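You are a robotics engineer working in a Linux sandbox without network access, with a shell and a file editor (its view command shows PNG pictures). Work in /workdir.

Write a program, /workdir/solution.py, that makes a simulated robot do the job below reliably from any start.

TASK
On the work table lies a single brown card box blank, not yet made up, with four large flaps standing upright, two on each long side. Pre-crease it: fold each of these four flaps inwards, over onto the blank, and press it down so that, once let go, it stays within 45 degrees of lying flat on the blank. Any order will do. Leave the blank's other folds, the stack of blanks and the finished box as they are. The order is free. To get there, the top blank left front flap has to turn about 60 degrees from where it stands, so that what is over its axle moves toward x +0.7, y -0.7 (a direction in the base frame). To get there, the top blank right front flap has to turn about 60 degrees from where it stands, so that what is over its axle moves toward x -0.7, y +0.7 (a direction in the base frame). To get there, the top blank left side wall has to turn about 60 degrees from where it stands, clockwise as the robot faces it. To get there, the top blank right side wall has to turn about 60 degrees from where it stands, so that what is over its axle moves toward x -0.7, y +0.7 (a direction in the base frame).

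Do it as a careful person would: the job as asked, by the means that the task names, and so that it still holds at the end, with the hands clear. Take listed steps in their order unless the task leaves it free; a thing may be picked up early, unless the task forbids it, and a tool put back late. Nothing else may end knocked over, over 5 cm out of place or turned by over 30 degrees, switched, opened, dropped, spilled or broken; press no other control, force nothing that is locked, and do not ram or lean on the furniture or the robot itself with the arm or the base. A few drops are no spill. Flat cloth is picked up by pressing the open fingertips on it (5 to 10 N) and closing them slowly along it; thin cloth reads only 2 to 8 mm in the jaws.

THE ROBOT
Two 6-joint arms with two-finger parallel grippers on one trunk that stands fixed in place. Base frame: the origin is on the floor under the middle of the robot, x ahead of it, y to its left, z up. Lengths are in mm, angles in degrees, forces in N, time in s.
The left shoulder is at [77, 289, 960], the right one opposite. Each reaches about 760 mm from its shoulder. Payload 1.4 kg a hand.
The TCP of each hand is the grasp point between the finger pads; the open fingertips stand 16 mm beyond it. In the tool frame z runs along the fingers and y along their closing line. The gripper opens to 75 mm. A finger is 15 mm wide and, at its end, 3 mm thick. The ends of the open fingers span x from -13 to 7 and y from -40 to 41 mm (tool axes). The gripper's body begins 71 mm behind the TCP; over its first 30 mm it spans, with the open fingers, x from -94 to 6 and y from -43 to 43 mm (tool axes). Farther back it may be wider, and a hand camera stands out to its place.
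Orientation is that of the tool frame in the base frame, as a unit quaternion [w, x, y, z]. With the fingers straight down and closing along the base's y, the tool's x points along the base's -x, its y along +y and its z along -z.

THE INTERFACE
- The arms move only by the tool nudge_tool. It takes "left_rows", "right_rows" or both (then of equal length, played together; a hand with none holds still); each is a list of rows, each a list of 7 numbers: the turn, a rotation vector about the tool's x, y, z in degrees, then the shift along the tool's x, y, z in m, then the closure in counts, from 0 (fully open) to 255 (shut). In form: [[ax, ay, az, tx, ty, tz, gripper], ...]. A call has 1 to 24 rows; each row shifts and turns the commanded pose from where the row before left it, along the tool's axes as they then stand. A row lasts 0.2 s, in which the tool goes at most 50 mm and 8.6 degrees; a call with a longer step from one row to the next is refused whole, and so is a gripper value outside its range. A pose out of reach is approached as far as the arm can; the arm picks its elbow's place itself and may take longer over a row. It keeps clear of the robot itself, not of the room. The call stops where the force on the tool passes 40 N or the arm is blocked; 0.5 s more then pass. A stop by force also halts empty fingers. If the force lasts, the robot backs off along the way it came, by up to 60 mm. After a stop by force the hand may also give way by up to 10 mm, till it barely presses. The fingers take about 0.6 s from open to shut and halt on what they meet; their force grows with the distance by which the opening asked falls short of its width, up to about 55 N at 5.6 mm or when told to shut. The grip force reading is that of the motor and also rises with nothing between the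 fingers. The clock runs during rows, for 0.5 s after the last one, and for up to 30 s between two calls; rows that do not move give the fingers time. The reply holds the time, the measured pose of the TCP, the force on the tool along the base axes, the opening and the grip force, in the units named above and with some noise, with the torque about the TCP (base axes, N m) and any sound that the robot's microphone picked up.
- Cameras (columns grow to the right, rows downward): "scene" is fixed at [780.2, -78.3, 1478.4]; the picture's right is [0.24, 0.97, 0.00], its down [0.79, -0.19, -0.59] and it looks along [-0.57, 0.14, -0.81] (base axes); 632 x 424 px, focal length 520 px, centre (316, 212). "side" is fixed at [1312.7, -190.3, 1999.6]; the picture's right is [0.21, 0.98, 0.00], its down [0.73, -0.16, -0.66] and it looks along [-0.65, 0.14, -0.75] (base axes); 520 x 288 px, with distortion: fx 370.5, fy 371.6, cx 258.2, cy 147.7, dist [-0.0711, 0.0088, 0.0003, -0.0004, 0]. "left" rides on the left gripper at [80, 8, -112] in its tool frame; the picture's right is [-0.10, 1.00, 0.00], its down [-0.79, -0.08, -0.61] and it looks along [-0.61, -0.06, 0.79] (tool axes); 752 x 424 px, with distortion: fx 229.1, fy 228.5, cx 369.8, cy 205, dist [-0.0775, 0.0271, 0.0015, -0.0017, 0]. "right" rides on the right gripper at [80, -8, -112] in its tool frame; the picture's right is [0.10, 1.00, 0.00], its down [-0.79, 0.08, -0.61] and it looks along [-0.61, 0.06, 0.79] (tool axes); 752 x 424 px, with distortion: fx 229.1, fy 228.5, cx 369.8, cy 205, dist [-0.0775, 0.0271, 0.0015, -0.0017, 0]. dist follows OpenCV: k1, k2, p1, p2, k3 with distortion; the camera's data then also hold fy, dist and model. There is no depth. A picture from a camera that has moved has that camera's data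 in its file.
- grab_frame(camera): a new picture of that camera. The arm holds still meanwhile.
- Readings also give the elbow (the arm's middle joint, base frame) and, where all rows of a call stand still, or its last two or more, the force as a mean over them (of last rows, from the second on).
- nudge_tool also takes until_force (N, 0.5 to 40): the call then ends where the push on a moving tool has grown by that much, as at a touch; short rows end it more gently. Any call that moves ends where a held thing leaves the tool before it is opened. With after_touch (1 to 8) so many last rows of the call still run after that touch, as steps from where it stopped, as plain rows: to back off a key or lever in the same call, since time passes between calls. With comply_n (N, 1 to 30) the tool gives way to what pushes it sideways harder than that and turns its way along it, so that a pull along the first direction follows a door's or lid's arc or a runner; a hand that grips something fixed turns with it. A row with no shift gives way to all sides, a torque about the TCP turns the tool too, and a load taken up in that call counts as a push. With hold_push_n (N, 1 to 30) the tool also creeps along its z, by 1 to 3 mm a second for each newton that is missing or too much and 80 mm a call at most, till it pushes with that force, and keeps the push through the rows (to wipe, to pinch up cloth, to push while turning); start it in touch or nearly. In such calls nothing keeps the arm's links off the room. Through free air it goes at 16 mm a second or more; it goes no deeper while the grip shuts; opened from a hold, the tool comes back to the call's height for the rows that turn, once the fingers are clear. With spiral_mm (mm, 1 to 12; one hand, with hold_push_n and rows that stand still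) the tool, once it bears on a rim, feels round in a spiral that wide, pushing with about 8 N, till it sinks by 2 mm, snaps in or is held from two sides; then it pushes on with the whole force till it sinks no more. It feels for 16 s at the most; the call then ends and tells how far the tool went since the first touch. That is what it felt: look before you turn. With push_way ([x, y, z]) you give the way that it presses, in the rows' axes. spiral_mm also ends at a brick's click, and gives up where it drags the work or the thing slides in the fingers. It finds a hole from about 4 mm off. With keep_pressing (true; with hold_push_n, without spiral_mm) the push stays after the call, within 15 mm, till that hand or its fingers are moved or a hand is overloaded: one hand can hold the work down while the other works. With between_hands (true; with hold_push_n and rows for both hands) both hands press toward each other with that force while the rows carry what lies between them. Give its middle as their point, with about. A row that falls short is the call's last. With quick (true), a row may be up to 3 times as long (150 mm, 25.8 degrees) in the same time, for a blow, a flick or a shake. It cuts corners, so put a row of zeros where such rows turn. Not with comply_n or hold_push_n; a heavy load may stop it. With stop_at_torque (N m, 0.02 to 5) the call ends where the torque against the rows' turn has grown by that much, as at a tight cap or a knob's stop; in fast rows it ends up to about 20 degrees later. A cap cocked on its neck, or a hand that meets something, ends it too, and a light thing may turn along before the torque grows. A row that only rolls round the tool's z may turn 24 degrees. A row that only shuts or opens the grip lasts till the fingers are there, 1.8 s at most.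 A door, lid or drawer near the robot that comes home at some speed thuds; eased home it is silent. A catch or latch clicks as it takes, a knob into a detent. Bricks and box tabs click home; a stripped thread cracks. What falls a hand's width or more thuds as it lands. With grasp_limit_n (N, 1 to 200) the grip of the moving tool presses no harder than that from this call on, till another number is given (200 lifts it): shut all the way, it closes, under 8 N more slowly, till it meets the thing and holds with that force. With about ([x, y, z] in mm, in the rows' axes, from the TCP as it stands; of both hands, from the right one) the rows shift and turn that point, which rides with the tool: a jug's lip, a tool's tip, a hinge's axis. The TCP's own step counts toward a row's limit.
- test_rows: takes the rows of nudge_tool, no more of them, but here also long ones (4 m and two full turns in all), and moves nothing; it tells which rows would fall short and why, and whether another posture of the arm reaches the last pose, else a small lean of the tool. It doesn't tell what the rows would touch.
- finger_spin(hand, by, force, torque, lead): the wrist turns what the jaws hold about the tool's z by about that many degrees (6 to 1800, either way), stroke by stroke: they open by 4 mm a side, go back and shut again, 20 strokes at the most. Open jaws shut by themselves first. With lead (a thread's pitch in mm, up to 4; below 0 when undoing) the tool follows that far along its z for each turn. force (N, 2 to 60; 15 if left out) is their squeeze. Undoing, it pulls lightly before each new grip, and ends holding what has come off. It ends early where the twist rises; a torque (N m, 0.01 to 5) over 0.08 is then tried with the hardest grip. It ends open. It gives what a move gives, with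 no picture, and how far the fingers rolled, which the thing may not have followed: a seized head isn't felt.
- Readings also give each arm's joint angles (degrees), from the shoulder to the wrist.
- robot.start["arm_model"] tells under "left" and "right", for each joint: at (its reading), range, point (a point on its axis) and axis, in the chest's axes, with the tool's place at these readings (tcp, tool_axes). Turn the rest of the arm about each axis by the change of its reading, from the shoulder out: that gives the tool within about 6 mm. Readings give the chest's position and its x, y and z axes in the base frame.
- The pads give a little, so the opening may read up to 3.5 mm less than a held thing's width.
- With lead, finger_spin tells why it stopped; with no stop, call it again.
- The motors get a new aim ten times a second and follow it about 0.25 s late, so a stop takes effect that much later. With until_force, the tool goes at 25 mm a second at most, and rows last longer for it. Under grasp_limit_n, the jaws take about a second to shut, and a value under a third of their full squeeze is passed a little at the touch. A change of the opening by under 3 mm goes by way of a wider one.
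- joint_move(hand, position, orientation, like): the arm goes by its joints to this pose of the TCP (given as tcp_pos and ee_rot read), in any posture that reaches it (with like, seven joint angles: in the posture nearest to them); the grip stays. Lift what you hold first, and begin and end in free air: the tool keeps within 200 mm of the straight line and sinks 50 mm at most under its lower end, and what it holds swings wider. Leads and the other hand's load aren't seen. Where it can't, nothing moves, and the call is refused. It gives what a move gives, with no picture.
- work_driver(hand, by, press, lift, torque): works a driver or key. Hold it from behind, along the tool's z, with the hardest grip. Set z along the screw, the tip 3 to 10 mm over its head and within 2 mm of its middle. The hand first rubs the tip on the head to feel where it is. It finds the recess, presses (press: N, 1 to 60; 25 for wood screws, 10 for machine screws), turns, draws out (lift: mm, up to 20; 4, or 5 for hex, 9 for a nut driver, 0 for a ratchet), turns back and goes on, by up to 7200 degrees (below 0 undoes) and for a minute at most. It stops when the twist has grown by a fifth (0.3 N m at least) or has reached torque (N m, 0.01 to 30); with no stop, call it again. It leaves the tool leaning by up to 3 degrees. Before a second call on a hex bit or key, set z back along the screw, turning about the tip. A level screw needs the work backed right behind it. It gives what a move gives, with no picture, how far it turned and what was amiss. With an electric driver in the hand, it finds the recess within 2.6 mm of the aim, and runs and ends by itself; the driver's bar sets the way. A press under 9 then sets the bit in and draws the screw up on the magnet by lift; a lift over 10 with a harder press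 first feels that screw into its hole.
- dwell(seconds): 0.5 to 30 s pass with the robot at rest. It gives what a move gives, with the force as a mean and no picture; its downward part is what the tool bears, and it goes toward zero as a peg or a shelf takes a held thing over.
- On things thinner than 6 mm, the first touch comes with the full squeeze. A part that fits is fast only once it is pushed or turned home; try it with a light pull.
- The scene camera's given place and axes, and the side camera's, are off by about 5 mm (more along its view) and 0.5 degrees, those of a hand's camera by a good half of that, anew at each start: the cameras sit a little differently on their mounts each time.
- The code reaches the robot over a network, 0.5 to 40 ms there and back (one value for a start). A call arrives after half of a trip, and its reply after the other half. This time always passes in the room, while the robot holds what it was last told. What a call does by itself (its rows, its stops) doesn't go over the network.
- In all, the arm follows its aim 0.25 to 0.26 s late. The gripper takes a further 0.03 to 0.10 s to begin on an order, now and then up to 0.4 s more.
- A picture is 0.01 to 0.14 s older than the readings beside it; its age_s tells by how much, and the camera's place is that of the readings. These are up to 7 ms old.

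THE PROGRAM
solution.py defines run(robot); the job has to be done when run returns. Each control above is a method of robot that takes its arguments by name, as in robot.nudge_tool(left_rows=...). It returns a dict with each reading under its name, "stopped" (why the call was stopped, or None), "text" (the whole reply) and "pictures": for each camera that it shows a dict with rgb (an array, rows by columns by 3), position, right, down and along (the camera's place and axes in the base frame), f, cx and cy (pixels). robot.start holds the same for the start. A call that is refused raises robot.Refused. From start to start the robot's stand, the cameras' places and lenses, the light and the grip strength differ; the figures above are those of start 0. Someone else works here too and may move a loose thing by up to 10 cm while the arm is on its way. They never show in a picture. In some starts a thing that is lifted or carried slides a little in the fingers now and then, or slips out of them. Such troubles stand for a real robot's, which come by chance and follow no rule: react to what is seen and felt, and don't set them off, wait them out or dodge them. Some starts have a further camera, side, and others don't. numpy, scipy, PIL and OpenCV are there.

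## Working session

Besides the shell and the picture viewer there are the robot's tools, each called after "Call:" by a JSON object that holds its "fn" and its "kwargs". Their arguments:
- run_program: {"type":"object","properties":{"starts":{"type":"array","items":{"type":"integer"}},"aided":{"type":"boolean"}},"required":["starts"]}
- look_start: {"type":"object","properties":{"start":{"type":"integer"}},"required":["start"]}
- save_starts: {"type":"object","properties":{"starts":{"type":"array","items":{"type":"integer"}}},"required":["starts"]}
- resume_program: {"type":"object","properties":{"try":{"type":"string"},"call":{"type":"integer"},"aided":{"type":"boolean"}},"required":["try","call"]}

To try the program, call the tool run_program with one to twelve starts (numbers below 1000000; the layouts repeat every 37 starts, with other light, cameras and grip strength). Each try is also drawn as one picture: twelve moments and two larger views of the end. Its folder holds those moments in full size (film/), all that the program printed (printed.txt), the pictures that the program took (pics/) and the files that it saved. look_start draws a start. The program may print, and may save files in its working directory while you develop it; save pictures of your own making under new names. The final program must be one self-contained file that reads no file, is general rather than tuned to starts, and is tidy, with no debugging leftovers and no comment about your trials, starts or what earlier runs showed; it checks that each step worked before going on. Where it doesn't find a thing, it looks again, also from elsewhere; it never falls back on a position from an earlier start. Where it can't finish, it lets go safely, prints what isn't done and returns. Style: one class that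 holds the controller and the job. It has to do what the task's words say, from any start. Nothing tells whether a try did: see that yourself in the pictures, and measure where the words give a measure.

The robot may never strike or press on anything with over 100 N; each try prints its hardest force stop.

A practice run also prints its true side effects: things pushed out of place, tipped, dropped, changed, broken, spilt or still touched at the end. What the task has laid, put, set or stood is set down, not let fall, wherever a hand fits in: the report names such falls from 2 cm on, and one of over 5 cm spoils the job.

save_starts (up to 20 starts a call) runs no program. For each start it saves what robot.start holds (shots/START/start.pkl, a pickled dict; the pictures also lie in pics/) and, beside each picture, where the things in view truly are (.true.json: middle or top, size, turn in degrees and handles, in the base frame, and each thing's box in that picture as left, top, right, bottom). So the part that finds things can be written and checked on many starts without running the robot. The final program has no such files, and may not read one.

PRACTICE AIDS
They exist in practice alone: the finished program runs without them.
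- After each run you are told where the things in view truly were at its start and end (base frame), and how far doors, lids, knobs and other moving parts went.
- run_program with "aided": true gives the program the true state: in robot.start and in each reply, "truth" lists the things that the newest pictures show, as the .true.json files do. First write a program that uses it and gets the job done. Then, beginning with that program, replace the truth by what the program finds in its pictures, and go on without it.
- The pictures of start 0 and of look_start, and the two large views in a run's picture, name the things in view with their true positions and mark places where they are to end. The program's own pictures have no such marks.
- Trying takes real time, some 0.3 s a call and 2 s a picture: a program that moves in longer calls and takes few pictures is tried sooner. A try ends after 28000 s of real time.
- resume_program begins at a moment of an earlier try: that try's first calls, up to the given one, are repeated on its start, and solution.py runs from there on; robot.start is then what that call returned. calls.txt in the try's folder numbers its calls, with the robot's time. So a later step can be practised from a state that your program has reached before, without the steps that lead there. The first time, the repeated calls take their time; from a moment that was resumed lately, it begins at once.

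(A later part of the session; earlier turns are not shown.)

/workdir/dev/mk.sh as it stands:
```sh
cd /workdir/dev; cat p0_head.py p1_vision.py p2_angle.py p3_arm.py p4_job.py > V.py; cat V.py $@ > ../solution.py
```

```bash
cd /workdir/dev; cat p1_vision.py p2_angle.py p3_arm.py
```

```text
# ---------------------------------------------------------------- model of the blank

def turn(vector):
    """Rotation matrix of a rotation vector in degrees."""
    return Rotation.from_rotvec(vector, degrees=True).as_matrix()


def to_base(pose, points):
    """Points of the blank frame in the base frame; pose is (x, y, z, heading)."""
    return np.asarray(points, float) @ turn([0, 0, pose[3]]).T + pose[:3]


def to_blank(pose, points):
    return (np.asarray(points, float) - pose[:3]) @ turn([0, 0, pose[3]])


def flap_panel(shape, hand, angle):
    """A flap as a rectangle: corner, edge along the fold, edge away from the fold."""
    u0, u1, fold, length = shape
    a = np.radians(angle)
    return np.array([[u0, SIDE[hand] * fold, 0], [u1 - u0, 0, 0],
                     [0, SIDE[hand] * length * np.cos(a), length * np.sin(a)]])


def blank_panels(angles):
    """All rectangles of the blank; angles maps (hand, flap) to the angle of a large flap."""
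    panels = [np.array([[u0, -w, 0], [u1 - u0, 0, 0], [0, 2 * w, 0]]) for u0, u1, w in FLAT_PANELS]
    panels += [flap_panel(s, hand, SMALL_FLAP_ANGLE[hand]) for s in SMALL_FLAPS for hand in SIDE]
    panels += [flap_panel(LARGE_FLAPS[flap], hand, a) for (hand, flap), a in angles.items()]
    return np.array(panels, float)


def edge_points(start, edge, spacing):
    """Evenly spaced points on an edge, each with the edge's direction."""
    length = np.linalg.norm(edge)
    count = max(1, round(length / spacing))
    points = start + np.outer((np.arange(count) + 0.5) / count, edge)
    return np.hstack([points, np.tile(edge / length, (count, 1))])


def rim_points(angles, spacing):
    """Points, with directions, on all edges that can be part of the blank's outline."""
    panels = blank_panels(angles)
    edges = [(panels[0, 0], panels[0, 2])]
    last = panels[len(FLAT_PANELS) - 1]
    edges.append((last[0] + last[1], last[2]))
    for corner, along, out in panels[len(FLAT_PANELS):]:
        edges += [(corner, along), (corner + out, along), (corner, out), (corner + along, out)]
    rim = np.vstack([edge_points(start, edge, spacing) for start, edge in edges])
    return rim[:, :3], rim[:, 3:]


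def covered(eye, points, panels, up_to=np.inf):
    """Whether the ray from eye through each point meets a panel; the point lies at 1 on it."""
    corner, along, out = panels[:, 0], panels[:, 1], panels[:, 2]
    normal = np.cross(along, out)
    rays = points - eye
    reach = ((corner - eye) * normal).sum(1) / (rays @ normal.T + 1e-9)
    hit = eye + reach[..., None] * rays[:, None] - corner
    a = (hit * along).sum(2) / (along ** 2).sum(1)
    b = (hit * out).sum(2) / (out ** 2).sum(1)
    return ((reach > 0) & (reach < up_to) & (np.abs(a - 0.5) < 0.52) & (np.abs(b - 0.5) < 0.5)).any(1)


# ---------------------------------------------------------------- pictures

def make_view(camera, picture, fingertip):
    """A picture made ready for fitting; fingertip is given for a hand's camera.

    "warmth" is high on brown card whatever the shade, and NaN on the dark grey robot.
    "error" is a turn about "pivot" and a shift: from the room to where this camera sees it.
    """
    logs = np.log(cv2.GaussianBlur(picture["rgb"].astype(np.float32), (0, 0), 0.7) + 8)
    warmth, light = logs[..., 0] - logs[..., 2], logs.mean(2)
    bright = np.percentile(light, 85)
    robot = (light < bright - 0.65) & (warmth < np.median(warmth[light >= bright]) + 0.12)
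    robot = cv2.morphologyEx(robot.astype(np.uint8), cv2.MORPH_OPEN, np.ones((5, 5), np.uint8))
    warmth[cv2.dilate(robot, np.ones((3, 3), np.uint8)) > 0] = np.nan
    on_hand = fingertip is not None
    position = np.array(picture["position"], float)
    return {"camera": camera, "warmth": warmth, "light": light, "on_hand": on_hand, "position": position,
            "axes": np.array([picture["right"], picture["down"], picture["along"]], float),
            "focal": np.array([picture["f"], picture.get("fy", picture["f"])]),
            "centre": np.array([picture["cx"], picture["cy"]]),
            "dist": picture.get("dist", np.zeros(5)),
            "pivot": fingertip if on_hand else position, "error": np.zeros(6),
            "spread": np.repeat([3.0, 8.0] if on_hand else [0.4, 5.0], 3)}


def project(view, points, error=None):
    """Pixels of base-frame points; NaN for points far outside the camera's field."""
    error = view["error"] if error is None else error
    seen = (points - view["pivot"]) @ turn(error[:3]).T + view["pivot"] + error[3:]
    local = (seen - view["position"]) @ view["axes"].T
    depth = np.where(local[..., 2] > 10, local[..., 2], np.nan)
    x, y = local[..., 0] / depth, local[..., 1] / depth
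    r2 = x * x + y * y
    k1, k2, p1, p2, k3 = view["dist"]
    gain = np.where(r2 < 4, 1 + r2 * (k1 + r2 * (k2 + r2 * k3)), np.nan)
    bent = np.stack([x * gain + 2 * p1 * x * y + p2 * (r2 + 2 * x * x),
                     y * gain + 2 * p2 * x * y + p1 * (r2 + 2 * y * y)], -1)
    return bent * view["focal"] + view["centre"]


def eye_of(view, pose):
    """The camera's corrected place in the blank frame."""
    arm = view["position"] - view["pivot"] - view["error"][3:]
    return to_blank(pose, arm @ turn(view["error"][:3]) + view["pivot"])


def sample(image, pixels):
    """Image values at pixels (x, y); NaN outside the picture."""
    where = np.nan_to_num(np.moveaxis(pixels, -1, 0)[::-1], nan=-9)
    return ndimage.map_coordinates(image, where, order=1, cval=np.nan)


def edge_normals(view, pose, points, directions):
    """Pixels of edge points, and unit normals of the edges in the picture."""
    pixels = project(view, to_base(pose, points))
    along = project(view, to_base(pose, points + directions)) - pixels
    along /= np.linalg.norm(along, axis=1, keepdims=True) + 1e-9
    return pixels, along[:, ::-1] * [1, -1]


def outline(view, pose, angles, spacing=9):
    """The blank's outline as this camera sees it: points, their pixels and outward normals."""
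    points, directions = rim_points(angles, spacing)
    eye, panels = eye_of(view, pose), blank_panels(angles)
    across = np.cross(directions, points - eye)
    across *= 4 / np.linalg.norm(across, axis=1, keepdims=True)
    plus, minus = covered(eye, points + across, panels), covered(eye, points - across, panels)
    pixels, normals = edge_normals(view, pose, points, directions)
    beyond = points + np.where(plus[:, None], -across, across)
    normals *= np.sign(((project(view, to_base(pose, beyond)) - pixels) * normals).sum(1, keepdims=True))
    keep = (plus != minus) & np.isfinite(normals).all(1)
    return points[keep], pixels[keep], normals[keep]


# ---------------------------------------------------------------- finding the blank

def search_table(views, angles, step=6.0, margin=14.0):
    """Rough pose of the blank: where card lies inside the model's outline and none outside."""
    xs, ys = np.arange(150, 800, step), np.arange(-500, 500, step)
    pad = int(380 / step)
    wide = [np.arange(-pad, len(axis) + pad) * step + axis[0] for axis in (xs, ys)]
    ground = np.stack(np.meshgrid(*wide, indexing="ij"), -1)
    spots = []                      # (point on the blank, point just off it)
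    for corner, along, out in blank_panels(angles)[len(FLAT_PANELS):]:
        inward = out * margin / np.linalg.norm(out)
        for point in edge_points(corner + out, along, 30)[:, :3]:
            spots.append((point - inward, point + inward))
            if np.linalg.norm(out) > 50:
                fold, aside = point - out, np.array([0, np.sign(corner[1]) * margin, 0])
                spots.append((fold - aside, fold + aside))
    for u, way in ((FLAT_PANELS[0][0], -margin), (FLAT_PANELS[-1][1], margin)):
        spots += [([u - way, v, 0], [u + way, v, 0]) for v in np.linspace(-70, 70, 7)]
    spots = np.array(spots, float)
    levels = np.round(spots[..., 2] / 10).astype(int)
    headings = HEADING + np.arange(-60, 61, 4)
    total = np.zeros((len(headings), len(xs), len(ys)), np.float32)
    for view in views:
        layers = {level: sample(view["warmth"], project(view, np.dstack(
            [ground, np.full(ground.shape[:2], TABLE_HEIGHT + 10 * level)]))) for level in np.unique(levels)}
        score = np.zeros_like(total)
        for plane, heading in zip(score, headings):
            cells = np.round((spots @ turn([0, 0, heading]).T)[..., :2] / step).astype(int) + pad
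            for pair, pair_levels in zip(cells, levels):
                on, off = (layers[level][i:i + len(xs), j:j + len(ys)] for (i, j), level in zip(pair, pair_levels))
                plane += np.nan_to_num(np.clip(on - off, -0.35, 0.35))
        if view["on_hand"]:
            score = ndimage.maximum_filter(score, (3, 7, 7))
        total += ndimage.gaussian_filter(score, (0.5, 1, 1))
    k, i, j = np.unravel_index(total.argmax(), total.shape)
    return np.array([xs[i], ys[j], TABLE_HEIGHT, headings[k]])


def aim_camera(view, pose, angles):
    """Rough turn of a hand's camera that lays the model's outline on the picture's."""
    points, _, normals = outline(view, pose, angles, 14)
    points = to_base(pose, points)

    def merit(error):
        pixels = project(view, points, error)
        contrast = sum(np.nan_to_num(np.clip(sample(view["warmth"], pixels - gap * normals)
                                             - sample(view["warmth"], pixels + gap * normals), -0.35, 0.35))
                       for gap in (4, 9))
        return contrast.sum() - 0.3 * ((error / view["spread"]) ** 2).sum()

    for reach, count, first in ((6, 7, 0), (12, 5, 3), (1.5, 3, 0)):
        trials = np.tile(view["error"], (count ** 3, 1))
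        trials[:, first:first + 3] += list(itertools.product(np.linspace(-reach, reach, count), repeat=3))
        view["error"] = max(trials, key=merit)


def match_outline(view, pose, angles, reach):
    """Card edges within reach pixels of the outline: points, pixels, normals, and how many were in view."""
    points, pixels, normals = outline(view, pose, angles)
    offsets = np.arange(-reach - 3, reach + 3.1, 0.5)
    profile = sample(view["warmth"], pixels[:, None] + offsets[:, None] * normals[:, None])
    drop = (profile[:, :-12] + profile[:, 2:-10] + profile[:, 4:-8]
            - profile[:, 8:-4] - profile[:, 10:-2] - profile[:, 12:]) / 3
    offsets = offsets[6:-6]
    in_view = np.isfinite(drop[:, len(offsets) // 2])
    drop = np.nan_to_num(drop)
    best = (drop * (1 - 0.4 * np.abs(offsets) / reach * (reach > 4))).argmax(1)
    found = in_view & (drop[np.arange(len(best)), best] > 0.14) & (best > 0) & (best < len(offsets) - 1)
    return points[found], (pixels + offsets[best, None] * normals)[found], normals[found], in_view.sum()


def fit_outline(views, pose, angles, reaches):
    """Refine the blank's pose and each camera's error together; returns the pose."""
    state = np.concatenate([pose] + [view["error"] for view in views])
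    usual = np.concatenate([pose[:2], [TABLE_HEIGHT], pose[3:], np.zeros(len(state) - 4)])
    spread = np.concatenate([[100, 100, 10, 30]] + [view["spread"] for view in views])
    for reach in reaches:
        normal, pull = np.diag(spread ** -2.0), (usual - state) / spread ** 2
        for n, view in enumerate(views):
            points, pixels, normals, _ = match_outline(view, state[:4], angles, reach)
            own = np.r_[0:4, 4 + 6 * n:10 + 6 * n]

            def misses(values):
                seen = project(view, to_base(values[:4], points), values[4:])
                return np.nan_to_num(((seen - pixels) * normals).sum(1))

            miss = misses(state[own])
            slope = np.array([(misses(state[own] + 0.01 * e) - miss) / 0.01 for e in np.eye(10)])
            weight = 0.2 / (1 + (miss / (0.35 * reach)) ** 2) ** 2
            normal[np.ix_(own, own)] += (slope * weight) @ slope.T
            pull[own] -= (slope * weight) @ miss
        state = state + np.linalg.solve(normal, pull)
        for n, view in enumerate(views):
            view["error"] = state[4 + 6 * n:10 + 6 * n]
    for view in views:
        points, _, _, in_view = match_outline(view, state[:4], angles, 2.5)
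        view["matched"], view["share"] = len(points), len(points) / max(in_view, 1)
    return state[:4]


def locate(views, angles):
    """The blank's pose and the views that bear it out; none of them if it was not found."""
    pose = search_table(views, angles)
    pose = fit_outline([view for view in views if not view["on_hand"]], pose, angles, (12, 8, 5))
    for view in views:
        if view["on_hand"]:
            aim_camera(view, pose, angles)
    pose = fit_outline(views, pose, angles, (14, 12, 10, 8, 6, 5, 4))
    good = [view for view in views if view["matched"] > 30 and view["share"] > 0.6]
    return fit_outline(good, pose, angles, (4, 3, 3)), good


# ---------------------------------------------------------------- measuring the flaps

def flap_evidence(views, pose, angles, key, trials):
    """For each trial angle of one flap, how well the pictures show its three free edges there.

    Places hidden by other panels don't count, nor do those on the outline of the rest of the blank.
    """
    others = blank_panels({k: a for k, a in angles.items() if k != key})
    rims = []
    for angle in trials:
        corner, along, out = flap_panel(LARGE_FLAPS[key[1]], key[0], angle)
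        rims += [edge_points(corner + out, along, 5), edge_points(corner + 0.3 * out, 0.7 * out, 10),
                 edge_points(corner + along + 0.3 * out, 0.7 * out, 10)]
    points, directions = np.hsplit(np.vstack(rims), 2)
    evidence = np.zeros(len(points))
    for view in views:
        pixels, normals = edge_normals(view, pose, points, directions)
        across = pixels[:, None] + np.arange(-2.5, 2.6)[:, None] * normals[:, None]
        light, warmth = sample(view["light"], across), sample(view["warmth"], across)
        step = np.hypot(light[:, 3:] - light[:, :-3], warmth[:, 3:] - warmth[:, :-3]) @ [0.25, 0.5, 0.25]
        strength = np.nan_to_num(np.sqrt(np.clip(step / 0.3, 0, 1)) - 0.5)
        rest = KDTree(outline(view, pose, angles | {key: 180}, 3)[1])
        telling = rest.query(np.nan_to_num(pixels))[0] > 3
        evidence += strength * (telling & ~covered(eye_of(view, pose), points, others, 0.99))
    return evidence.reshape(len(trials), -1).mean(1)


def measure_flaps(views, pose, angles, keys):
    """The angles of those of these flaps that the pictures show clearly.

    Each is measured twice, since flaps hide one another.
    """
    trials = np.arange(60.0, 177.5, 1.5)
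    measured = {}
    for key in list(keys) * 2:
        evidence = flap_evidence(views, pose, angles | measured, key, trials)
        best = trials[evidence.argmax()]
        rival = evidence[np.abs(trials - best) > 15].max()
        measured.pop(key, None)
        if evidence.max() > 0.25 and rival < 0.7 * evidence.max():
            measured[key] = best
    return measured


# ---------------------------------------------------------------- the arms

def arm_chain(model, chest):
    """The joints that move, from the arm's model, in the base frame and in radians."""
    live = np.linalg.norm(model["axis"], axis=1) > 0.5
    return {"at": np.radians(model["at"])[live], "range": np.radians(model["range"])[live],
            "point": np.array(model["point"])[live] + chest, "axis": np.array(model["axis"])[live],
            "tcp": np.array(model["tcp"]) + chest, "tool": np.array(model["tool_axes"]).T}


def joint_margin(chain, tip, tool):
    """Degrees left to a joint's stop or a stretched elbow at this fingertip pose; below 0 if out of reach."""
    joints, (low, high) = chain["at"].copy(), chain["range"].T
    for _ in range(25):
        rotation, shift, points, axes = np.eye(3), np.zeros(3), [], []
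        steps = Rotation.from_rotvec(chain["axis"] * (joints - chain["at"])[:, None]).as_matrix()
        for point, axis, step in zip(chain["point"], chain["axis"], steps):
            points.append(rotation @ point + shift)
            axes.append(rotation @ axis)
            shift, rotation = shift + rotation @ (point - step @ point), rotation @ step
        now = rotation @ (chain["tcp"] + chain["tool"] @ TIP) + shift
        miss = np.r_[(tip - now) / 300, Rotation.from_matrix(tool @ (rotation @ chain["tool"]).T).as_rotvec()]
        if np.abs(miss).max() < 3e-3:
            upper, fore = points[2] - points[1], points[3] - points[2]
            bend = np.degrees(np.arctan2(np.linalg.norm(np.cross(upper, fore)), upper @ fore))
            return min(np.degrees(np.minimum(joints - low, high - joints).min()), bend - 15)
        slope = np.hstack([np.cross(axes, now - np.array(points)) / 300, axes])
        change = np.linalg.solve(slope @ slope.T + 1e-3 * np.eye(len(joints)), slope @ miss)
        joints = np.clip(joints + change * min(1, 0.5 / np.abs(change).max()), low, high)
    return -1.0


def leaning_tool(hand, forward, inward, roll):
    """Tool axes in the blank frame: the fingers point down, leaning along u and toward the middle."""
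    z = np.array([np.tan(np.radians(forward)), -SIDE[hand] * np.tan(np.radians(inward)), -1])
    z /= np.linalg.norm(z)
    x = turn([0, 0, roll]) @ [0, 1, 0]
    x -= z * (x @ z)
    x /= np.linalg.norm(x)
    return np.column_stack([x, np.cross(z, x), z])


def mirrored(hand, place):
    """A place given for the left hand, for this hand."""
    return np.multiply(place, [1.0, SIDE[hand], 1.0])


def choose_leans(chains, pose, flap, shunned):
    """Tool axes (blank frame) with which both hands can fold this pair, or None.

    The hands have to reach the whole stroke and keep clear of the table, of each
    other and, at the front flaps, of the side walls that still stand. The fingers
    keep away from the directions that shunned lists for their hand.
    """
    liked = {"left": (12, 30, 0), "right": (35, 25, 0)}
    leans = list(itertools.product(range(-20, 61, 5), range(10, 46, 5), range(-60, 91, 15)))
    radii, heading = HAND_BALLS[:, 3], turn([0, 0, pose[3]])
    places = [(PUSH_AT[flap], *place) for place in (STROKE[-1], (BESIDE, BACKSTOP[1]), (BESIDE, ABOVE))] + [HOVER]
    chosen, taken = {}, None
    for hand in SIDE:
        tips = to_base(pose, mirrored(hand, places))
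        for lean in sorted(leans, key=lambda l: np.sum((np.subtract(l, liked[hand]) * [1, 1.5, 0.5]) ** 2)):
            tool = leaning_tool(hand, *lean)
            balls = (HAND_BALLS[:, :3] - TIP) @ tool.T + mirrored(hand, places[0])
            clear = (balls[:, 2] - radii > 12).all()
            clear &= all(tool[:, 2] @ way < np.cos(np.radians(9)) for way in shunned[hand])
            if flap == "front flap":
                clear &= ((balls[:, 0] + radii < LARGE_FLAPS["side wall"][0] - 8) | (balls[:, 2] - radii > 90)).all()
            if taken is not None:
                clear &= (np.linalg.norm(balls[:, None] - taken, axis=2) - radii[:, None] - radii > 30).all()
            if clear and all(joint_margin(chains[hand], tip, heading @ tool) > 10 for tip in tips):
                chosen[hand], taken = tool, balls
                break
        else:
            return None
    return chosen
```

```bash
cd /workdir/dev; cat p8_faulty.py; echo ------; cat p7_drag.py; echo -----; cat p9_log.py
```

```text
class Faulty(Logged):
    """practice only: deliberate 10-12 mm errors in where the fingertips are believed to be, and cut-off strokes"""
    rng=np.random.default_rng(); tries={}; bias={}; cut={}
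    def crease(s,flap):
        s.tries[flap]=s.tries.get(flap,0)+1
        s.bias={h:turn([0,0,45])@(s.rng.choice([-1,1],3)*ERR) for h in SIDE} if s.tries[flap]==1 else {}
        s.cut={h:int(s.rng.choice(CUTS)) for h in SIDE} if s.tries[flap]==1 else {}
        print('SPOIL',{h:b@turn([0,0,45]) for h,b in s.bias.items()},s.cut)
        return super().crease(flap)
    def over_blank(s,places,lead=None):
        g=super().over_blank(places,lead)
        return g|{h:(g[h][0]+s.bias.get(h,0),g[h][1]) for h in places if lead}
    def fold(s,hand,flap,lead):
        c=s.cut.get(hand,6)
        if c==6: return super().fold(hand,flap,lead)
        s.pushed.add((hand,flap)); s.unseen.add((hand,flap))
        s.move([s.over_blank({hand:(PUSH_AT[flap],v,z)},lead) for v,z in STROKE[:c]],8,70); return False
def run(robot):
    try: Faulty(robot).run()
    finally: print('\n'*3000)
ERR=np.array([10,10,10]); CUTS=[6]
------
class Dragged(Logged):
    """practice only: shift the blank after the first look, leaving the program with a stale pose"""
    done=False
    def survey(s,pictures=None):
        ok=super().survey(pictures)
        if s.done: return ok
        s.done=True
        k=int(np.random.default_rng().integers(0,4)); k=PICK(s)
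        du,dv=[(100,0),(70,70),(10,100),(90,-35),(-25,60),(0,-40)][k]; print('DRAG',du,dv)
        tool=turn([0,0,45])@leaning_tool('left',20,8,90)
        def g(u,v,z): return {'left':(to_base(s.pose,[u,v,z])+s.offset['left'],tool),'right':s.home['right']}
        s.travel(g(-70,0,170)); s.move([g(-70,0,20)],12); s.move([g(-70,0,-18)],6,60)
        s.move([g(-70+du*1.1,dv*1.1,-18)],8,60); s.move([g(-70+du*1.1,dv*1.1,5)],6,60); s.move([g(-70+du*1.0,dv*1.0,170)],12,60); s.travel(s.home)
        return ok
def PICK(s): return int(abs(s.robot.start['left_tcp_pos'][0]*10)+abs(s.robot.start['right_tcp_pos'][1]*10))%6
def run(robot):
    robot.start['pictures'].pop('side',None)
    try: Dragged(robot).run()
    finally: print('\n'*3000)
-----


import pickle as _pk, time as _tm
np.set_printoptions(precision=0, suppress=True, linewidth=200)
_N=['left front flap','right front flap','left side wall','right side wall']
_loc=locate; _LV=[]
def locate(views,angles):
    _LV[:]=views; return _loc(views,angles)
class Logged(Creaser):
    T={}; n=0
    def truth(s,rep=None):
        for t in (rep or s.readings).get('truth') or []: s.T[t['name']]=t
        b=s.T.get('top blank')
        return (np.r_[b['centre'],b['yaw']+90],np.array([s.T.get('top blank '+n,{}).get('now',np.nan) for n in _N])) if b else None
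    def move(s,goals,*a,**k):
        ok=super().move(goals,*a,**k); H=s.hands()
        if not ok: print('MOVE TROUBLE',s.readings['stopped'],[l for l in s.readings['text'].split('\n') if 'row' in l])
        if s.pose is not None:
            print(' mv %.0f'%s.readings['t'],*[f"{h[0]} {to_blank(s.pose,H[h][0]-s.offset[h])} lag {np.linalg.norm(H[h][0]-goals[-1][h][0]):.0f} Fz {s.readings[h+'_contact_force'][2]:.0f}" for h in SIDE],*(s.truth() or []))
        return ok
    def look(s,pictures=None):
        before=dict(s.angles)
        if pictures is None:
            pictures={}
            for c in s.robot.start['pictures']:
                rep=s.robot.grab_frame(camera=c); pictures[c]=rep['pictures'][c]; s.truth(rep); s.readings.pop('truth',None)
        tr=s.truth()
        enc={c:{**p,'rgb':cv2.imencode('.png',p['rgb'])[1]} for c,p in pictures.items()}
        _pk.dump(dict(pics=enc,tips={h:s.hands()[h][0] for h in SIDE},before=before,truth=tr),open(f'look{s.n:02d}.pkl','wb')); s.n+=1
        ok=super().look(pictures)
        print('LOOK',s.n-1,bool(ok),s.pose,*[f"{v['camera'][:2]} {v.get('matched')}/{v.get('share',0):.2f}" for v in _LV],*s.offset.values(),np.array(list(s.angles.values())),len(s.unseen),'| true',*(tr or []))
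        return ok
    def survey(s,pictures=None):
        ok=super().survey(pictures); print('SURVEY',ok,np.array(list(s.angles.values())),s.unseen); return ok
def run(robot):
    try: Logged(robot).run()
    finally: print('\n'*3000)
```

```bash
cd /workdir/dev; sed -i 's/^ERR=.*/ERR=np.array([4,4,4]); CUTS=[1,2,3,4,6]/' p8_faulty.py; sh mk.sh p9_log.py p8_faulty.py; python -c "import ast;ast.parse(open('/workdir/solution.py').read())"; tail -3 ../solution.py
```

```text
    try: Faulty(robot).run()
    finally: print('\n'*3000)
ERR=np.array([4,4,4]); CUTS=[1,2,3,4,6]
```

Call:
{"fn": "run_program", "kwargs": {"starts": [2,3,4,5], "aided": true}}

```text
start 2: the program ran to its end; ended at 122 s after 78 calls; force stops 0; side effects: none; picture: runs/016_start2/film.png
truly, at the start (base frame, mm): top blank left front flap middle [356.0, 70.0, 801.0], turned to 99.8 degrees (shut 90.0, open 0.0); top blank right front flap middle [466.0, -39.0, 801.0], turned to 99.8 degrees (shut 90.0, open 0.0); top blank left side wall middle [425.0, 141.0, 800.0], turned to 99.9 degrees (shut 90.0, open 0.0); top blank right side wall middle [537.0, 29.0, 800.0], turned to 99.9 degrees (shut 90.0, open 0.0); top blank left back flap middle [481.0, 224.0, 770.0], turned to 35.9 degrees (shut 90.0, open 0.0); top blank middle [481.0, 85.0, 760.0], turned -45.0 degrees; top blank front wall middle [412.0, 16.0, 760.0], turned to 0.0 degrees (shut 90.0, open 0.0); top blank back wall middle [551.0, 155.0, 760.0], turned to -0.0 degrees (shut 90.0, open 0.0); top blank left lid flap middle [549.0, 297.0, 770.0], turned to 37.8 degrees (shut 90.0, open 0.0); top blank lid middle [621.0, 225.0, 760.0], turned to -0.0 degrees (shut 90.0, open 0.0); top blank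 right back flap middle [621.0, 85.0, 769.0], turned to 28.9 degrees (shut 90.0, open 0.0); top blank left lip tab middle [604.0, 350.0, 770.0], turned to 36.2 degrees (shut 90.0, open 0.0); top blank right lid flap middle [694.0, 153.0, 768.0], turned to 27.9 degrees (shut 90.0, open 0.0); top blank lid lip middle [675.0, 279.0, 760.0], turned to 0.0 degrees (shut 90.0, open 0.0); kraft box lid lip middle [738.0, 37.0, 824.0], turned to 79.0 degrees (shut 90.0, open 0.0); top blank right lip tab middle [747.0, 208.0, 769.0], turned to 30.9 degrees (shut 90.0, open 0.0)
truly, at the end (base frame, mm): top blank left front flap middle [369.0, 57.0, 768.0], turned to 169.4 degrees (shut 90.0, open 0.0); top blank right front flap middle [426.0, -10.0, 768.0], turned to 169.4 degrees (shut 90.0, open 0.0); top blank left side wall middle [443.0, 122.0, 768.0], turned to 169.3 degrees (shut 90.0, open 0.0); top blank right side wall middle [502.0, 51.0, 768.0], turned to 169.5 degrees (shut 90.0, open 0.0); top blank left back flap middle [484.0, 225.0, 770.0], turned to 36.1 degrees (shut 90.0, open 0.0); top blank middle [472.0, 87.0, 760.0], turned -50.0 degrees; top blank front wall middle [397.0, 23.0, 760.0], turned to 0.0 degrees (shut 90.0, open 0.0); top blank back wall middle [548.0, 150.0, 760.0], turned to -0.0 degrees (shut 90.0, open 0.0); top blank left lid flap middle [558.0, 292.0, 770.0], turned to 37.9 degrees (shut 90.0, open 0.0); top blank right back flap middle [612.0, 74.0, 769.0], turned to 28.8 degrees (shut 90.0, open 0.0); top blank lid middle [624.0, 214.0, 760.0], turned to -0.0 degrees (shut 90.0, open 0.0); top blank left lip tab middle [618.0, 341.0, 770.0], turned to 36.1 degrees (shut 90.0, open 0.0); top blank right lid flap middle [690.0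, 136.0, 768.0], turned to 27.8 degrees (shut 90.0, open 0.0); top blank lid lip middle [682.0, 264.0, 760.0], turned to 0.0 degrees (shut 90.0, open 0.0); kraft box lid lip middle [738.0, 37.0, 824.0], turned to 79.0 degrees (shut 90.0, open 0.0); top blank right lip tab middle [748.0, 187.0, 769.0], turned to 30.9 degrees (shut 90.0, open 0.0)
truly, parts that move: top blank left front flap turns from 90 (shut) to 0 (open) degrees: 99.8 at the start, 99.8 to 176 on the way, 169.4 at the end; top blank right front flap turns from 90 (shut) to 0 (open) degrees: 99.8 at the start, 99.8 to 176 on the way, 169.4 at the end; top blank left side wall turns from 90 (shut) to 0 (open) degrees: 99.9 at the start, 99.9 to 176 on the way, 169.3 at the end; top blank right side wall turns from 90 (shut) to 0 (open) degrees: 99.9 at the start, 99.9 to 176 on the way, 169.5 at the end; top blank left back flap turns from 90 (shut) to 0 (open) degrees: 35.9 at the start, 35.9 to 36.1 on the way, 36.1 at the end; top blank front wall turns from 90 (shut) to 0 (open) degrees: 0 at the start, 0 to 0.1 on the way, 0 at the end; top blank back wall turns from 90 (shut) to 0 (open) degrees: -0 at the start, -0 to -0 on the way, -0 at the end; top blank left lid flap turns from 90 (shut) to 0 (open) degrees: 37.8 at the start, 37.8 to 37.9 on the way, 37.9 at the end

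start 3: the program ran to its end; ended at 122 s after 79 calls; force stops 0; side effects: none; picture: runs/016_start3/film.png
truly, at the start (base frame, mm): top blank left front flap middle [392.0, 35.0, 801.0], turned to 99.8 degrees (shut 90.0, open 0.0); top blank right front flap middle [502.0, -75.0, 801.0], turned to 99.8 degrees (shut 90.0, open 0.0); top blank left side wall middle [460.0, 106.0, 800.0], turned to 99.9 degrees (shut 90.0, open 0.0); top blank right side wall middle [572.0, -6.0, 800.0], turned to 99.9 degrees (shut 90.0, open 0.0); top blank left back flap middle [516.0, 189.0, 770.0], turned to 35.9 degrees (shut 90.0, open 0.0); top blank middle [516.0, 50.0, 760.0], turned -45.0 degrees; top blank front wall middle [447.0, -20.0, 760.0], turned to 0.0 degrees (shut 90.0, open 0.0); top blank left lid flap middle [585.0, 262.0, 770.0], turned to 37.8 degrees (shut 90.0, open 0.0); top blank back wall middle [586.0, 119.0, 760.0], turned to -0.0 degrees (shut 90.0, open 0.0); top blank lid middle [656.0, 190.0, 760.0], turned to -0.0 degrees (shut 90.0, open 0.0); top blank left lip tab middle [640.0, 315.0, 770.0], turned to 36.2 degrees (shut 90.0, open 0.0); top blank right back flap middle [656.0, 49.0, 769.0], turned to 28.9 degrees (shut 90.0, open 0.0); top blank lid lip middle [710.0, 244.0, 760.0], turned to 0.0 degrees (shut 90.0, open 0.0); top blank right lid flap middle [729.0, 117.0, 768.0], turned to 27.9 degrees (shut 90.0, open 0.0)
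truly, at the end (base frame, mm): top blank left front flap middle [397.0, 44.0, 768.0], turned to 169.4 degrees (shut 90.0, open 0.0); top blank right front flap middle [451.0, -25.0, 768.0], turned to 169.4 degrees (shut 90.0, open 0.0); top blank left side wall middle [473.0, 107.0, 768.0], turned to 169.3 degrees (shut 90.0, open 0.0); top blank right side wall middle [530.0, 34.0, 768.0], turned to 169.4 degrees (shut 90.0, open 0.0); top blank left back flap middle [518.0, 208.0, 770.0], turned to 36.1 degrees (shut 90.0, open 0.0); top blank front wall middle [424.0, 10.0, 760.0], turned to 0.0 degrees (shut 90.0, open 0.0); top blank middle [501.0, 70.0, 760.0], turned -52.0 degrees; top blank back wall middle [579.0, 131.0, 760.0], turned to -0.0 degrees (shut 90.0, open 0.0); top blank left lid flap middle [595.0, 272.0, 770.0], turned to 37.9 degrees (shut 90.0, open 0.0); top blank lid middle [657.0, 192.0, 760.0], turned to -0.0 degrees (shut 90.0, open 0.0); top blank right back flap middle [640.0, 53.0, 769.0], turned to 28.8 degrees (shut 90.0, open 0.0); top blank left lip tab middle [656.0, 319.0, 770.0], turned to 36.1 degrees (shut 90.0, open 0.0); top blank lid lip middle [717.0, 239.0, 760.0], turned to 0.0 degrees (shut 90.0, open 0.0); top blank right lid flap middle [721.0, 111.0, 768.0], turned to 27.8 degrees (shut 90.0, open 0.0)
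truly, parts that move: top blank left front flap turns from 90 (shut) to 0 (open) degrees: 99.8 at the start, 99.8 to 176 on the way, 169.4 at the end; top blank right front flap turns from 90 (shut) to 0 (open) degrees: 99.8 at the start, 99.8 to 176 on the way, 169.4 at the end; top blank left side wall turns from 90 (shut) to 0 (open) degrees: 99.9 at the start, 99.9 to 176 on the way, 169.3 at the end; top blank right side wall turns from 90 (shut) to 0 (open) degrees: 99.9 at the start, 99.9 to 176 on the way, 169.4 at the end; top blank left back flap turns from 90 (shut) to 0 (open) degrees: 35.9 at the start, 35.9 to 36.1 on the way, 36.1 at the end; top blank front wall turns from 90 (shut) to 0 (open) degrees: 0 at the start, 0 to 0.1 on the way, 0 at the end; top blank left lid flap turns from 90 (shut) to 0 (open) degrees: 37.8 at the start, 37.8 to 37.9 on the way, 37.9 at the end; top blank back wall turns from 90 (shut) to 0 (open) degrees: -0 at the start, -0 to -0 on the way, -0 at the end

start 4: the program ran to its end; ended at 119 s after 76 calls; force stops 0; side effects: none; picture: runs/016_start4/film.png
truly, at the start (base frame, mm): top blank left front flap middle [321.0, 106.0, 801.0], turned to 99.8 degrees (shut 90.0, open 0.0); top blank right front flap middle [431.0, -4.0, 801.0], turned to 99.8 degrees (shut 90.0, open 0.0); top blank left side wall middle [390.0, 176.0, 800.0], turned to 99.9 degrees (shut 90.0, open 0.0); top blank right side wall middle [501.0, 64.0, 800.0], turned to 99.9 degrees (shut 90.0, open 0.0); top blank left back flap middle [446.0, 260.0, 770.0], turned to 35.9 degrees (shut 90.0, open 0.0); top blank back wall middle [515.0, 190.0, 760.0], turned to -0.0 degrees (shut 90.0, open 0.0);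 top blank left lid flap middle [514.0, 332.0, 770.0], turned to 37.8 degrees (shut 90.0, open 0.0); top blank middle [445.0, 120.0, 760.0], turned -45.0 degrees; top blank lid middle [586.0, 261.0, 760.0], turned to -0.0 degrees (shut 90.0, open 0.0); top blank front wall middle [376.0, 51.0, 760.0], turned to 0.0 degrees (shut 90.0, open 0.0); top blank left lip tab middle [569.0, 386.0, 770.0], turned to 36.2 degrees (shut 90.0, open 0.0); top blank right back flap middle [586.0, 120.0, 769.0], turned to 28.9 degrees (shut 90.0, open 0.0); top blank lid lip middle [639.0, 314.0, 760.0], turned to 0.0 degrees (shut 90.0, open 0.0); top blank right lid flap middle [658.0, 188.0, 768.0], turned to 27.9 degrees (shut 90.0, open 0.0); top blank right lip tab middle [711.0, 244.0, 769.0], turned to 30.9 degrees (shut 90.0, open 0.0); kraft box lid lip middle [703.0, 72.0, 824.0], turned to 79.0 degrees (shut 90.0, open 0.0)
truly, at the end (base frame, mm): top blank left front flap middle [338.0, 90.0, 768.0], turned to 169.4 degrees (shut 90.0, open 0.0); top blank right front flap middle [396.0, 25.0, 768.0], turned to 169.4 degrees (shut 90.0, open 0.0); top blank left side wall middle [409.0, 158.0, 768.0], turned to 169.3 degrees (shut 90.0, open 0.0); top blank right side wall middle [471.0, 89.0, 768.0], turned to 169.5 degrees (shut 90.0, open 0.0); top blank left back flap middle [448.0, 262.0, 770.0], turned to 36.1 degrees (shut 90.0, open 0.0); top blank back wall middle [513.0, 189.0, 760.0], turned to -0.0 degrees (shut 90.0, open 0.0); top blank middle [440.0, 123.0, 760.0], turned -48.0 degrees; top blank left lid flap middle [520.0, 331.0, 770.0], turned to 37.9 degrees (shut 90.0, open 0.0); top blank lid middle [588.0, 256.0, 760.0], turned to -0.0 degrees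 (shut 90.0, open 0.0); top blank front wall middle [367.0, 58.0, 760.0], turned to 0.0 degrees (shut 90.0, open 0.0); top blank right back flap middle [580.0, 115.0, 769.0], turned to 28.8 degrees (shut 90.0, open 0.0); top blank left lip tab middle [578.0, 382.0, 770.0], turned to 36.1 degrees (shut 90.0, open 0.0); top blank lid lip middle [644.0, 306.0, 760.0], turned to 0.0 degrees (shut 90.0, open 0.0); top blank right lid flap middle [656.0, 179.0, 768.0], turned to 27.8 degrees (shut 90.0, open 0.0); top blank right lip tab middle [712.0, 232.0, 769.0], turned to 30.9 degrees (shut 90.0, open 0.0); kraft box lid lip middle [703.0, 72.0, 824.0], turned to 79.0 degrees (shut 90.0, open 0.0)
truly, parts that move: top blank left front flap turns from 90 (shut) to 0 (open) degrees: 99.8 at the start, 99.8 to 176 on the way, 169.4 at the end; top blank right front flap turns from 90 (shut) to 0 (open) degrees: 99.8 at the start, 99.8 to 176 on the way, 169.4 at the end; top blank left side wall turns from 90 (shut) to 0 (open) degrees: 99.9 at the start, 99.9 to 176 on the way, 169.3 at the end; top blank right side wall turns from 90 (shut) to 0 (open) degrees: 99.9 at the start, 99.9 to 176 on the way, 169.5 at the end; top blank left back flap turns from 90 (shut) to 0 (open) degrees: 35.9 at the start, 35.9 to 36.1 on the way, 36.1 at the end; top blank back wall turns from 90 (shut) to 0 (open) degrees: -0 at the start, -0 to -0 on the way, -0 at the end; top blank left lid flap turns from 90 (shut) to 0 (open) degrees: 37.8 at the start, 37.8 to 37.9 on the way, 37.9 at the end; top blank lid turns from 90 (shut) to 0 (open) degrees: -0 at the start, -0 to -0 on the way, -0 at the end

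start 5: the program ran to its end; ended at 130 s after 82 calls; force stops 0; side effects: none; picture: runs/016_start5/film.png
truly, at the start (base frame, mm): top blank left front flap middle [356.0, 70.0, 801.0], turned to 99.8 degrees (shut 90.0, open 0.0); top blank right front flap middle [466.0, -39.0, 801.0], turned to 99.8 degrees (shut 90.0, open 0.0); top blank left side wall middle [425.0, 141.0, 800.0], turned to 99.9 degrees (shut 90.0, open 0.0); top blank right side wall middle [537.0, 29.0, 800.0], turned to 99.9 degrees (shut 90.0, open 0.0); top blank left back flap middle [481.0, 224.0, 770.0], turned to 35.9 degrees (shut 90.0, open 0.0); top blank front wall middle [412.0, 16.0, 760.0], turned to 0.0 degrees (shut 90.0, open 0.0); top blank left lid flap middle [549.0, 297.0, 770.0], turned to 37.8 degrees (shut 90.0, open 0.0); top blank back wall middle [551.0, 155.0, 760.0], turned to -0.0 degrees (shut 90.0, open 0.0); top blank left lip tab middle [604.0, 350.0, 770.0], turned to 36.2 degrees (shut 90.0, open 0.0); top blank middle [481.0, 85.0, 760.0], turned -45.0 degrees; top blank lid middle [621.0, 225.0, 760.0], turned to -0.0 degrees (shut 90.0, open 0.0); top blank lid lip middle [675.0, 279.0, 760.0], turned to 0.0 degrees (shut 90.0, open 0.0); top blank right back flap middle [621.0, 85.0, 769.0], turned to 28.9 degrees (shut 90.0, open 0.0); top blank right lid flap middle [694.0, 153.0, 768.0], turned to 27.9 degrees (shut 90.0, open 0.0); top blank right lip tab middle [747.0, 208.0, 769.0], turned to 30.9 degrees (shut 90.0, open 0.0); kraft box lid lip middle [738.0, 37.0, 824.0], turned to 79.0 degrees (shut 90.0, open 0.0)
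truly, at the end (base frame, mm): top blank left front flap middle [376.0, 55.0, 768.0], turned to 169.4 degrees (shut 90.0, open 0.0); top blank right front flap middle [434.0, -11.0, 768.0], turned to 169.4 degrees (shut 90.0, open 0.0); top blank left side wall middle [449.0, 121.0, 768.0], turned to 169.5 degrees (shut 90.0, open 0.0); top blank right side wall middle [510.0, 52.0, 768.0], turned to 169.3 degrees (shut 90.0, open 0.0); top blank left back flap middle [490.0, 225.0, 770.0], turned to 36.1 degrees (shut 90.0, open 0.0); top blank front wall middle [405.0, 22.0, 760.0], turned to 0.0 degrees (shut 90.0, open 0.0); top blank left lid flap middle [563.0, 293.0, 770.0], turned to 37.9 degrees (shut 90.0, open 0.0); top blank back wall middle [554.0, 151.0, 760.0], turned to -0.0 degrees (shut 90.0, open 0.0); top blank middle [479.0, 87.0, 760.0], turned -49.0 degrees; top blank left lip tab middle [622.0, 342.0, 770.0], turned to 36.1 degrees (shut 90.0, open 0.0); top blank lid middle [629.0, 216.0, 760.0], turned to -0.0 degrees (shut 90.0, open 0.0); top blank lid lip middle [687.0, 266.0, 760.0], turned to 0.0 degrees (shut 90.0, open 0.0); top blank right back flap middle [619.0, 76.0, 769.0], turned to 28.8 degrees (shut 90.0, open 0.0); top blank right lid flap middle [697.0, 138.0, 768.0], turned to 27.8 degrees (shut 90.0, open 0.0); top blank right lip tab middle [754.0, 190.0, 769.0], turned to 30.9 degrees (shut 90.0, open 0.0); kraft box lid lip middle [738.0, 37.0, 824.0], turned to 79.0 degrees (shut 90.0, open 0.0)
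truly, parts that move: top blank left front flap turns from 90 (shut) to 0 (open) degrees: 99.8 at the start, 99.8 to 176 on the way, 169.4 at the end; top blank right front flap turns from 90 (shut) to 0 (open) degrees: 99.8 at the start, 99.8 to 176 on the way, 169.4 at the end; top blank left side wall turns from 90 (shut) to 0 (open) degrees: 99.9 at the start, 99.9 to 176 on the way, 169.5 at the end; top blank right side wall turns from 90 (shut) to 0 (open) degrees: 99.9 at the start, 99.9 to 176 on the way, 169.3 at the end; top blank left back flap turns from 90 (shut) to 0 (open) degrees: 35.9 at the start, 35.9 to 36.1 on the way, 36.1 at the end; top blank front wall turns from 90 (shut) to 0 (open) degrees: 0 at the start, 0 to 0.1 on the way, 0 at the end; top blank left lid flap turns from 90 (shut) to 0 (open) degrees: 37.8 at the start, 37.8 to 37.9 on the way, 37.9 at the end; top blank back wall turns from 90 (shut) to 0 (open) degrees: -0 at the start, -0 to -0 on the way, -0 at the end
```

```bash
cd /workdir; for d in runs/016_start*; do echo == $d; grep -E "^(SPOIL|SURVEY|At the|MOVE|Gave|Done|NOT|The hands)" $d/printed.txt | cut -c1-200; done
```

```text
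== runs/016_start2
SURVEY True [100. 100. 100. 100.] set()
SPOIL {'left': array([-4.,  4.,  4.]), 'right': array([-4.,  4., -4.])} {'left': 4, 'right': 3}
At the front flaps the left hand did not get its flap down; looking again.
SURVEY True [138. 100. 100. 100.] set()
SPOIL {} {}
SURVEY True [170. 168. 100. 100.] set()
SPOIL {'left': array([-4.,  4.,  4.]), 'right': array([ 4., -4.,  4.])} {'left': 3, 'right': 6}
At the side walls the left hand did not get its flap down; looking again.
SURVEY True [170. 170. 117. 100.] set()
SPOIL {} {}
SURVEY True [171. 168. 168. 170.] set()
Done: the left front flap stays 9 degrees off flat.
Done: the right front flap stays 12 degrees off flat.
Done: the left side wall stays 12 degrees off flat.
Done: the right side wall stays 10 degrees off flat.
== runs/016_start3
SURVEY True [100. 100. 100. 100.] set()
SPOIL {'left': array([4., 4., 4.]), 'right': array([ 4.,  4., -4.])} {'left': 2, 'right': 4}
At the front flaps the left hand did not get its flap down; looking again.
SURVEY True [ 99. 100. 100. 100.] set()
SPOIL {} {}
SURVEY True [170. 170. 100. 100.] set()
SPOIL {'left': array([-4.,  4.,  4.]), 'right': array([ 4., -4., -4.])} {'left': 1, 'right': 6}
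At the side walls the left hand did not get its flap down; looking again.
SURVEY True [170. 170.  99. 100.] set()
SPOIL {} {}
SURVEY True [171. 168. 170. 168.] set()
Done: the left front flap stays 9 degrees off flat.
Done: the right front flap stays 12 degrees off flat.
Done: the left side wall stays 10 degrees off flat.
Done: the right side wall stays 12 degrees off flat.
== runs/016_start4
SURVEY True [100. 100. 100. 100.] set()
SPOIL {'left': array([-4.,  4., -4.]), 'right': array([-4.,  4.,  4.])} {'left': 2, 'right': 2}
At the front flaps the left hand did not get its flap down; looking again.
SURVEY True [100. 100. 100. 100.] set()
SPOIL {} {}
SURVEY True [170. 170. 100. 100.] set()
SPOIL {'left': array([ 4., -4.,  4.]), 'right': array([-4.,  4., -4.])} {'left': 3, 'right': 3}
At the side walls the left hand did not get its flap down; looking again.
SURVEY True [170. 168. 129. 100.] set()
SPOIL {} {}
SURVEY True [170. 168. 170. 168.] set()
Done: the left front flap stays 10 degrees off flat.
Done: the right front flap stays 12 degrees off flat.
Done: the left side wall stays 10 degrees off flat.
Done: the right side wall stays 12 degrees off flat.
== runs/016_start5
SURVEY True [100. 100. 100. 100.] set()
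SPOIL {'left': array([4., 4., 4.]), 'right': array([-4., -4.,  4.])} {'left': 6, 'right': 3}
At the front flaps the right hand did not get its flap down; looking again.
SURVEY True [170. 130. 100. 100.] set()
SPOIL {} {}
SURVEY True [170. 170. 100. 100.] set()
SPOIL {'left': array([ 4., -4.,  4.]), 'right': array([-4.,  4.,  4.])} {'left': 4, 'right': 1}
At the side walls the left hand did not get its flap down; looking again.
SURVEY True [170. 168. 148. 100.] set()
SPOIL {} {}
SURVEY True [170. 168. 170. 168.] set()
Done: the left front flap stays 10 degrees off flat.
Done: the right front flap stays 12 degrees off flat.
Done: the left side wall stays 10 degrees off flat.
Done: the right side wall stays 12 degrees off flat.
```

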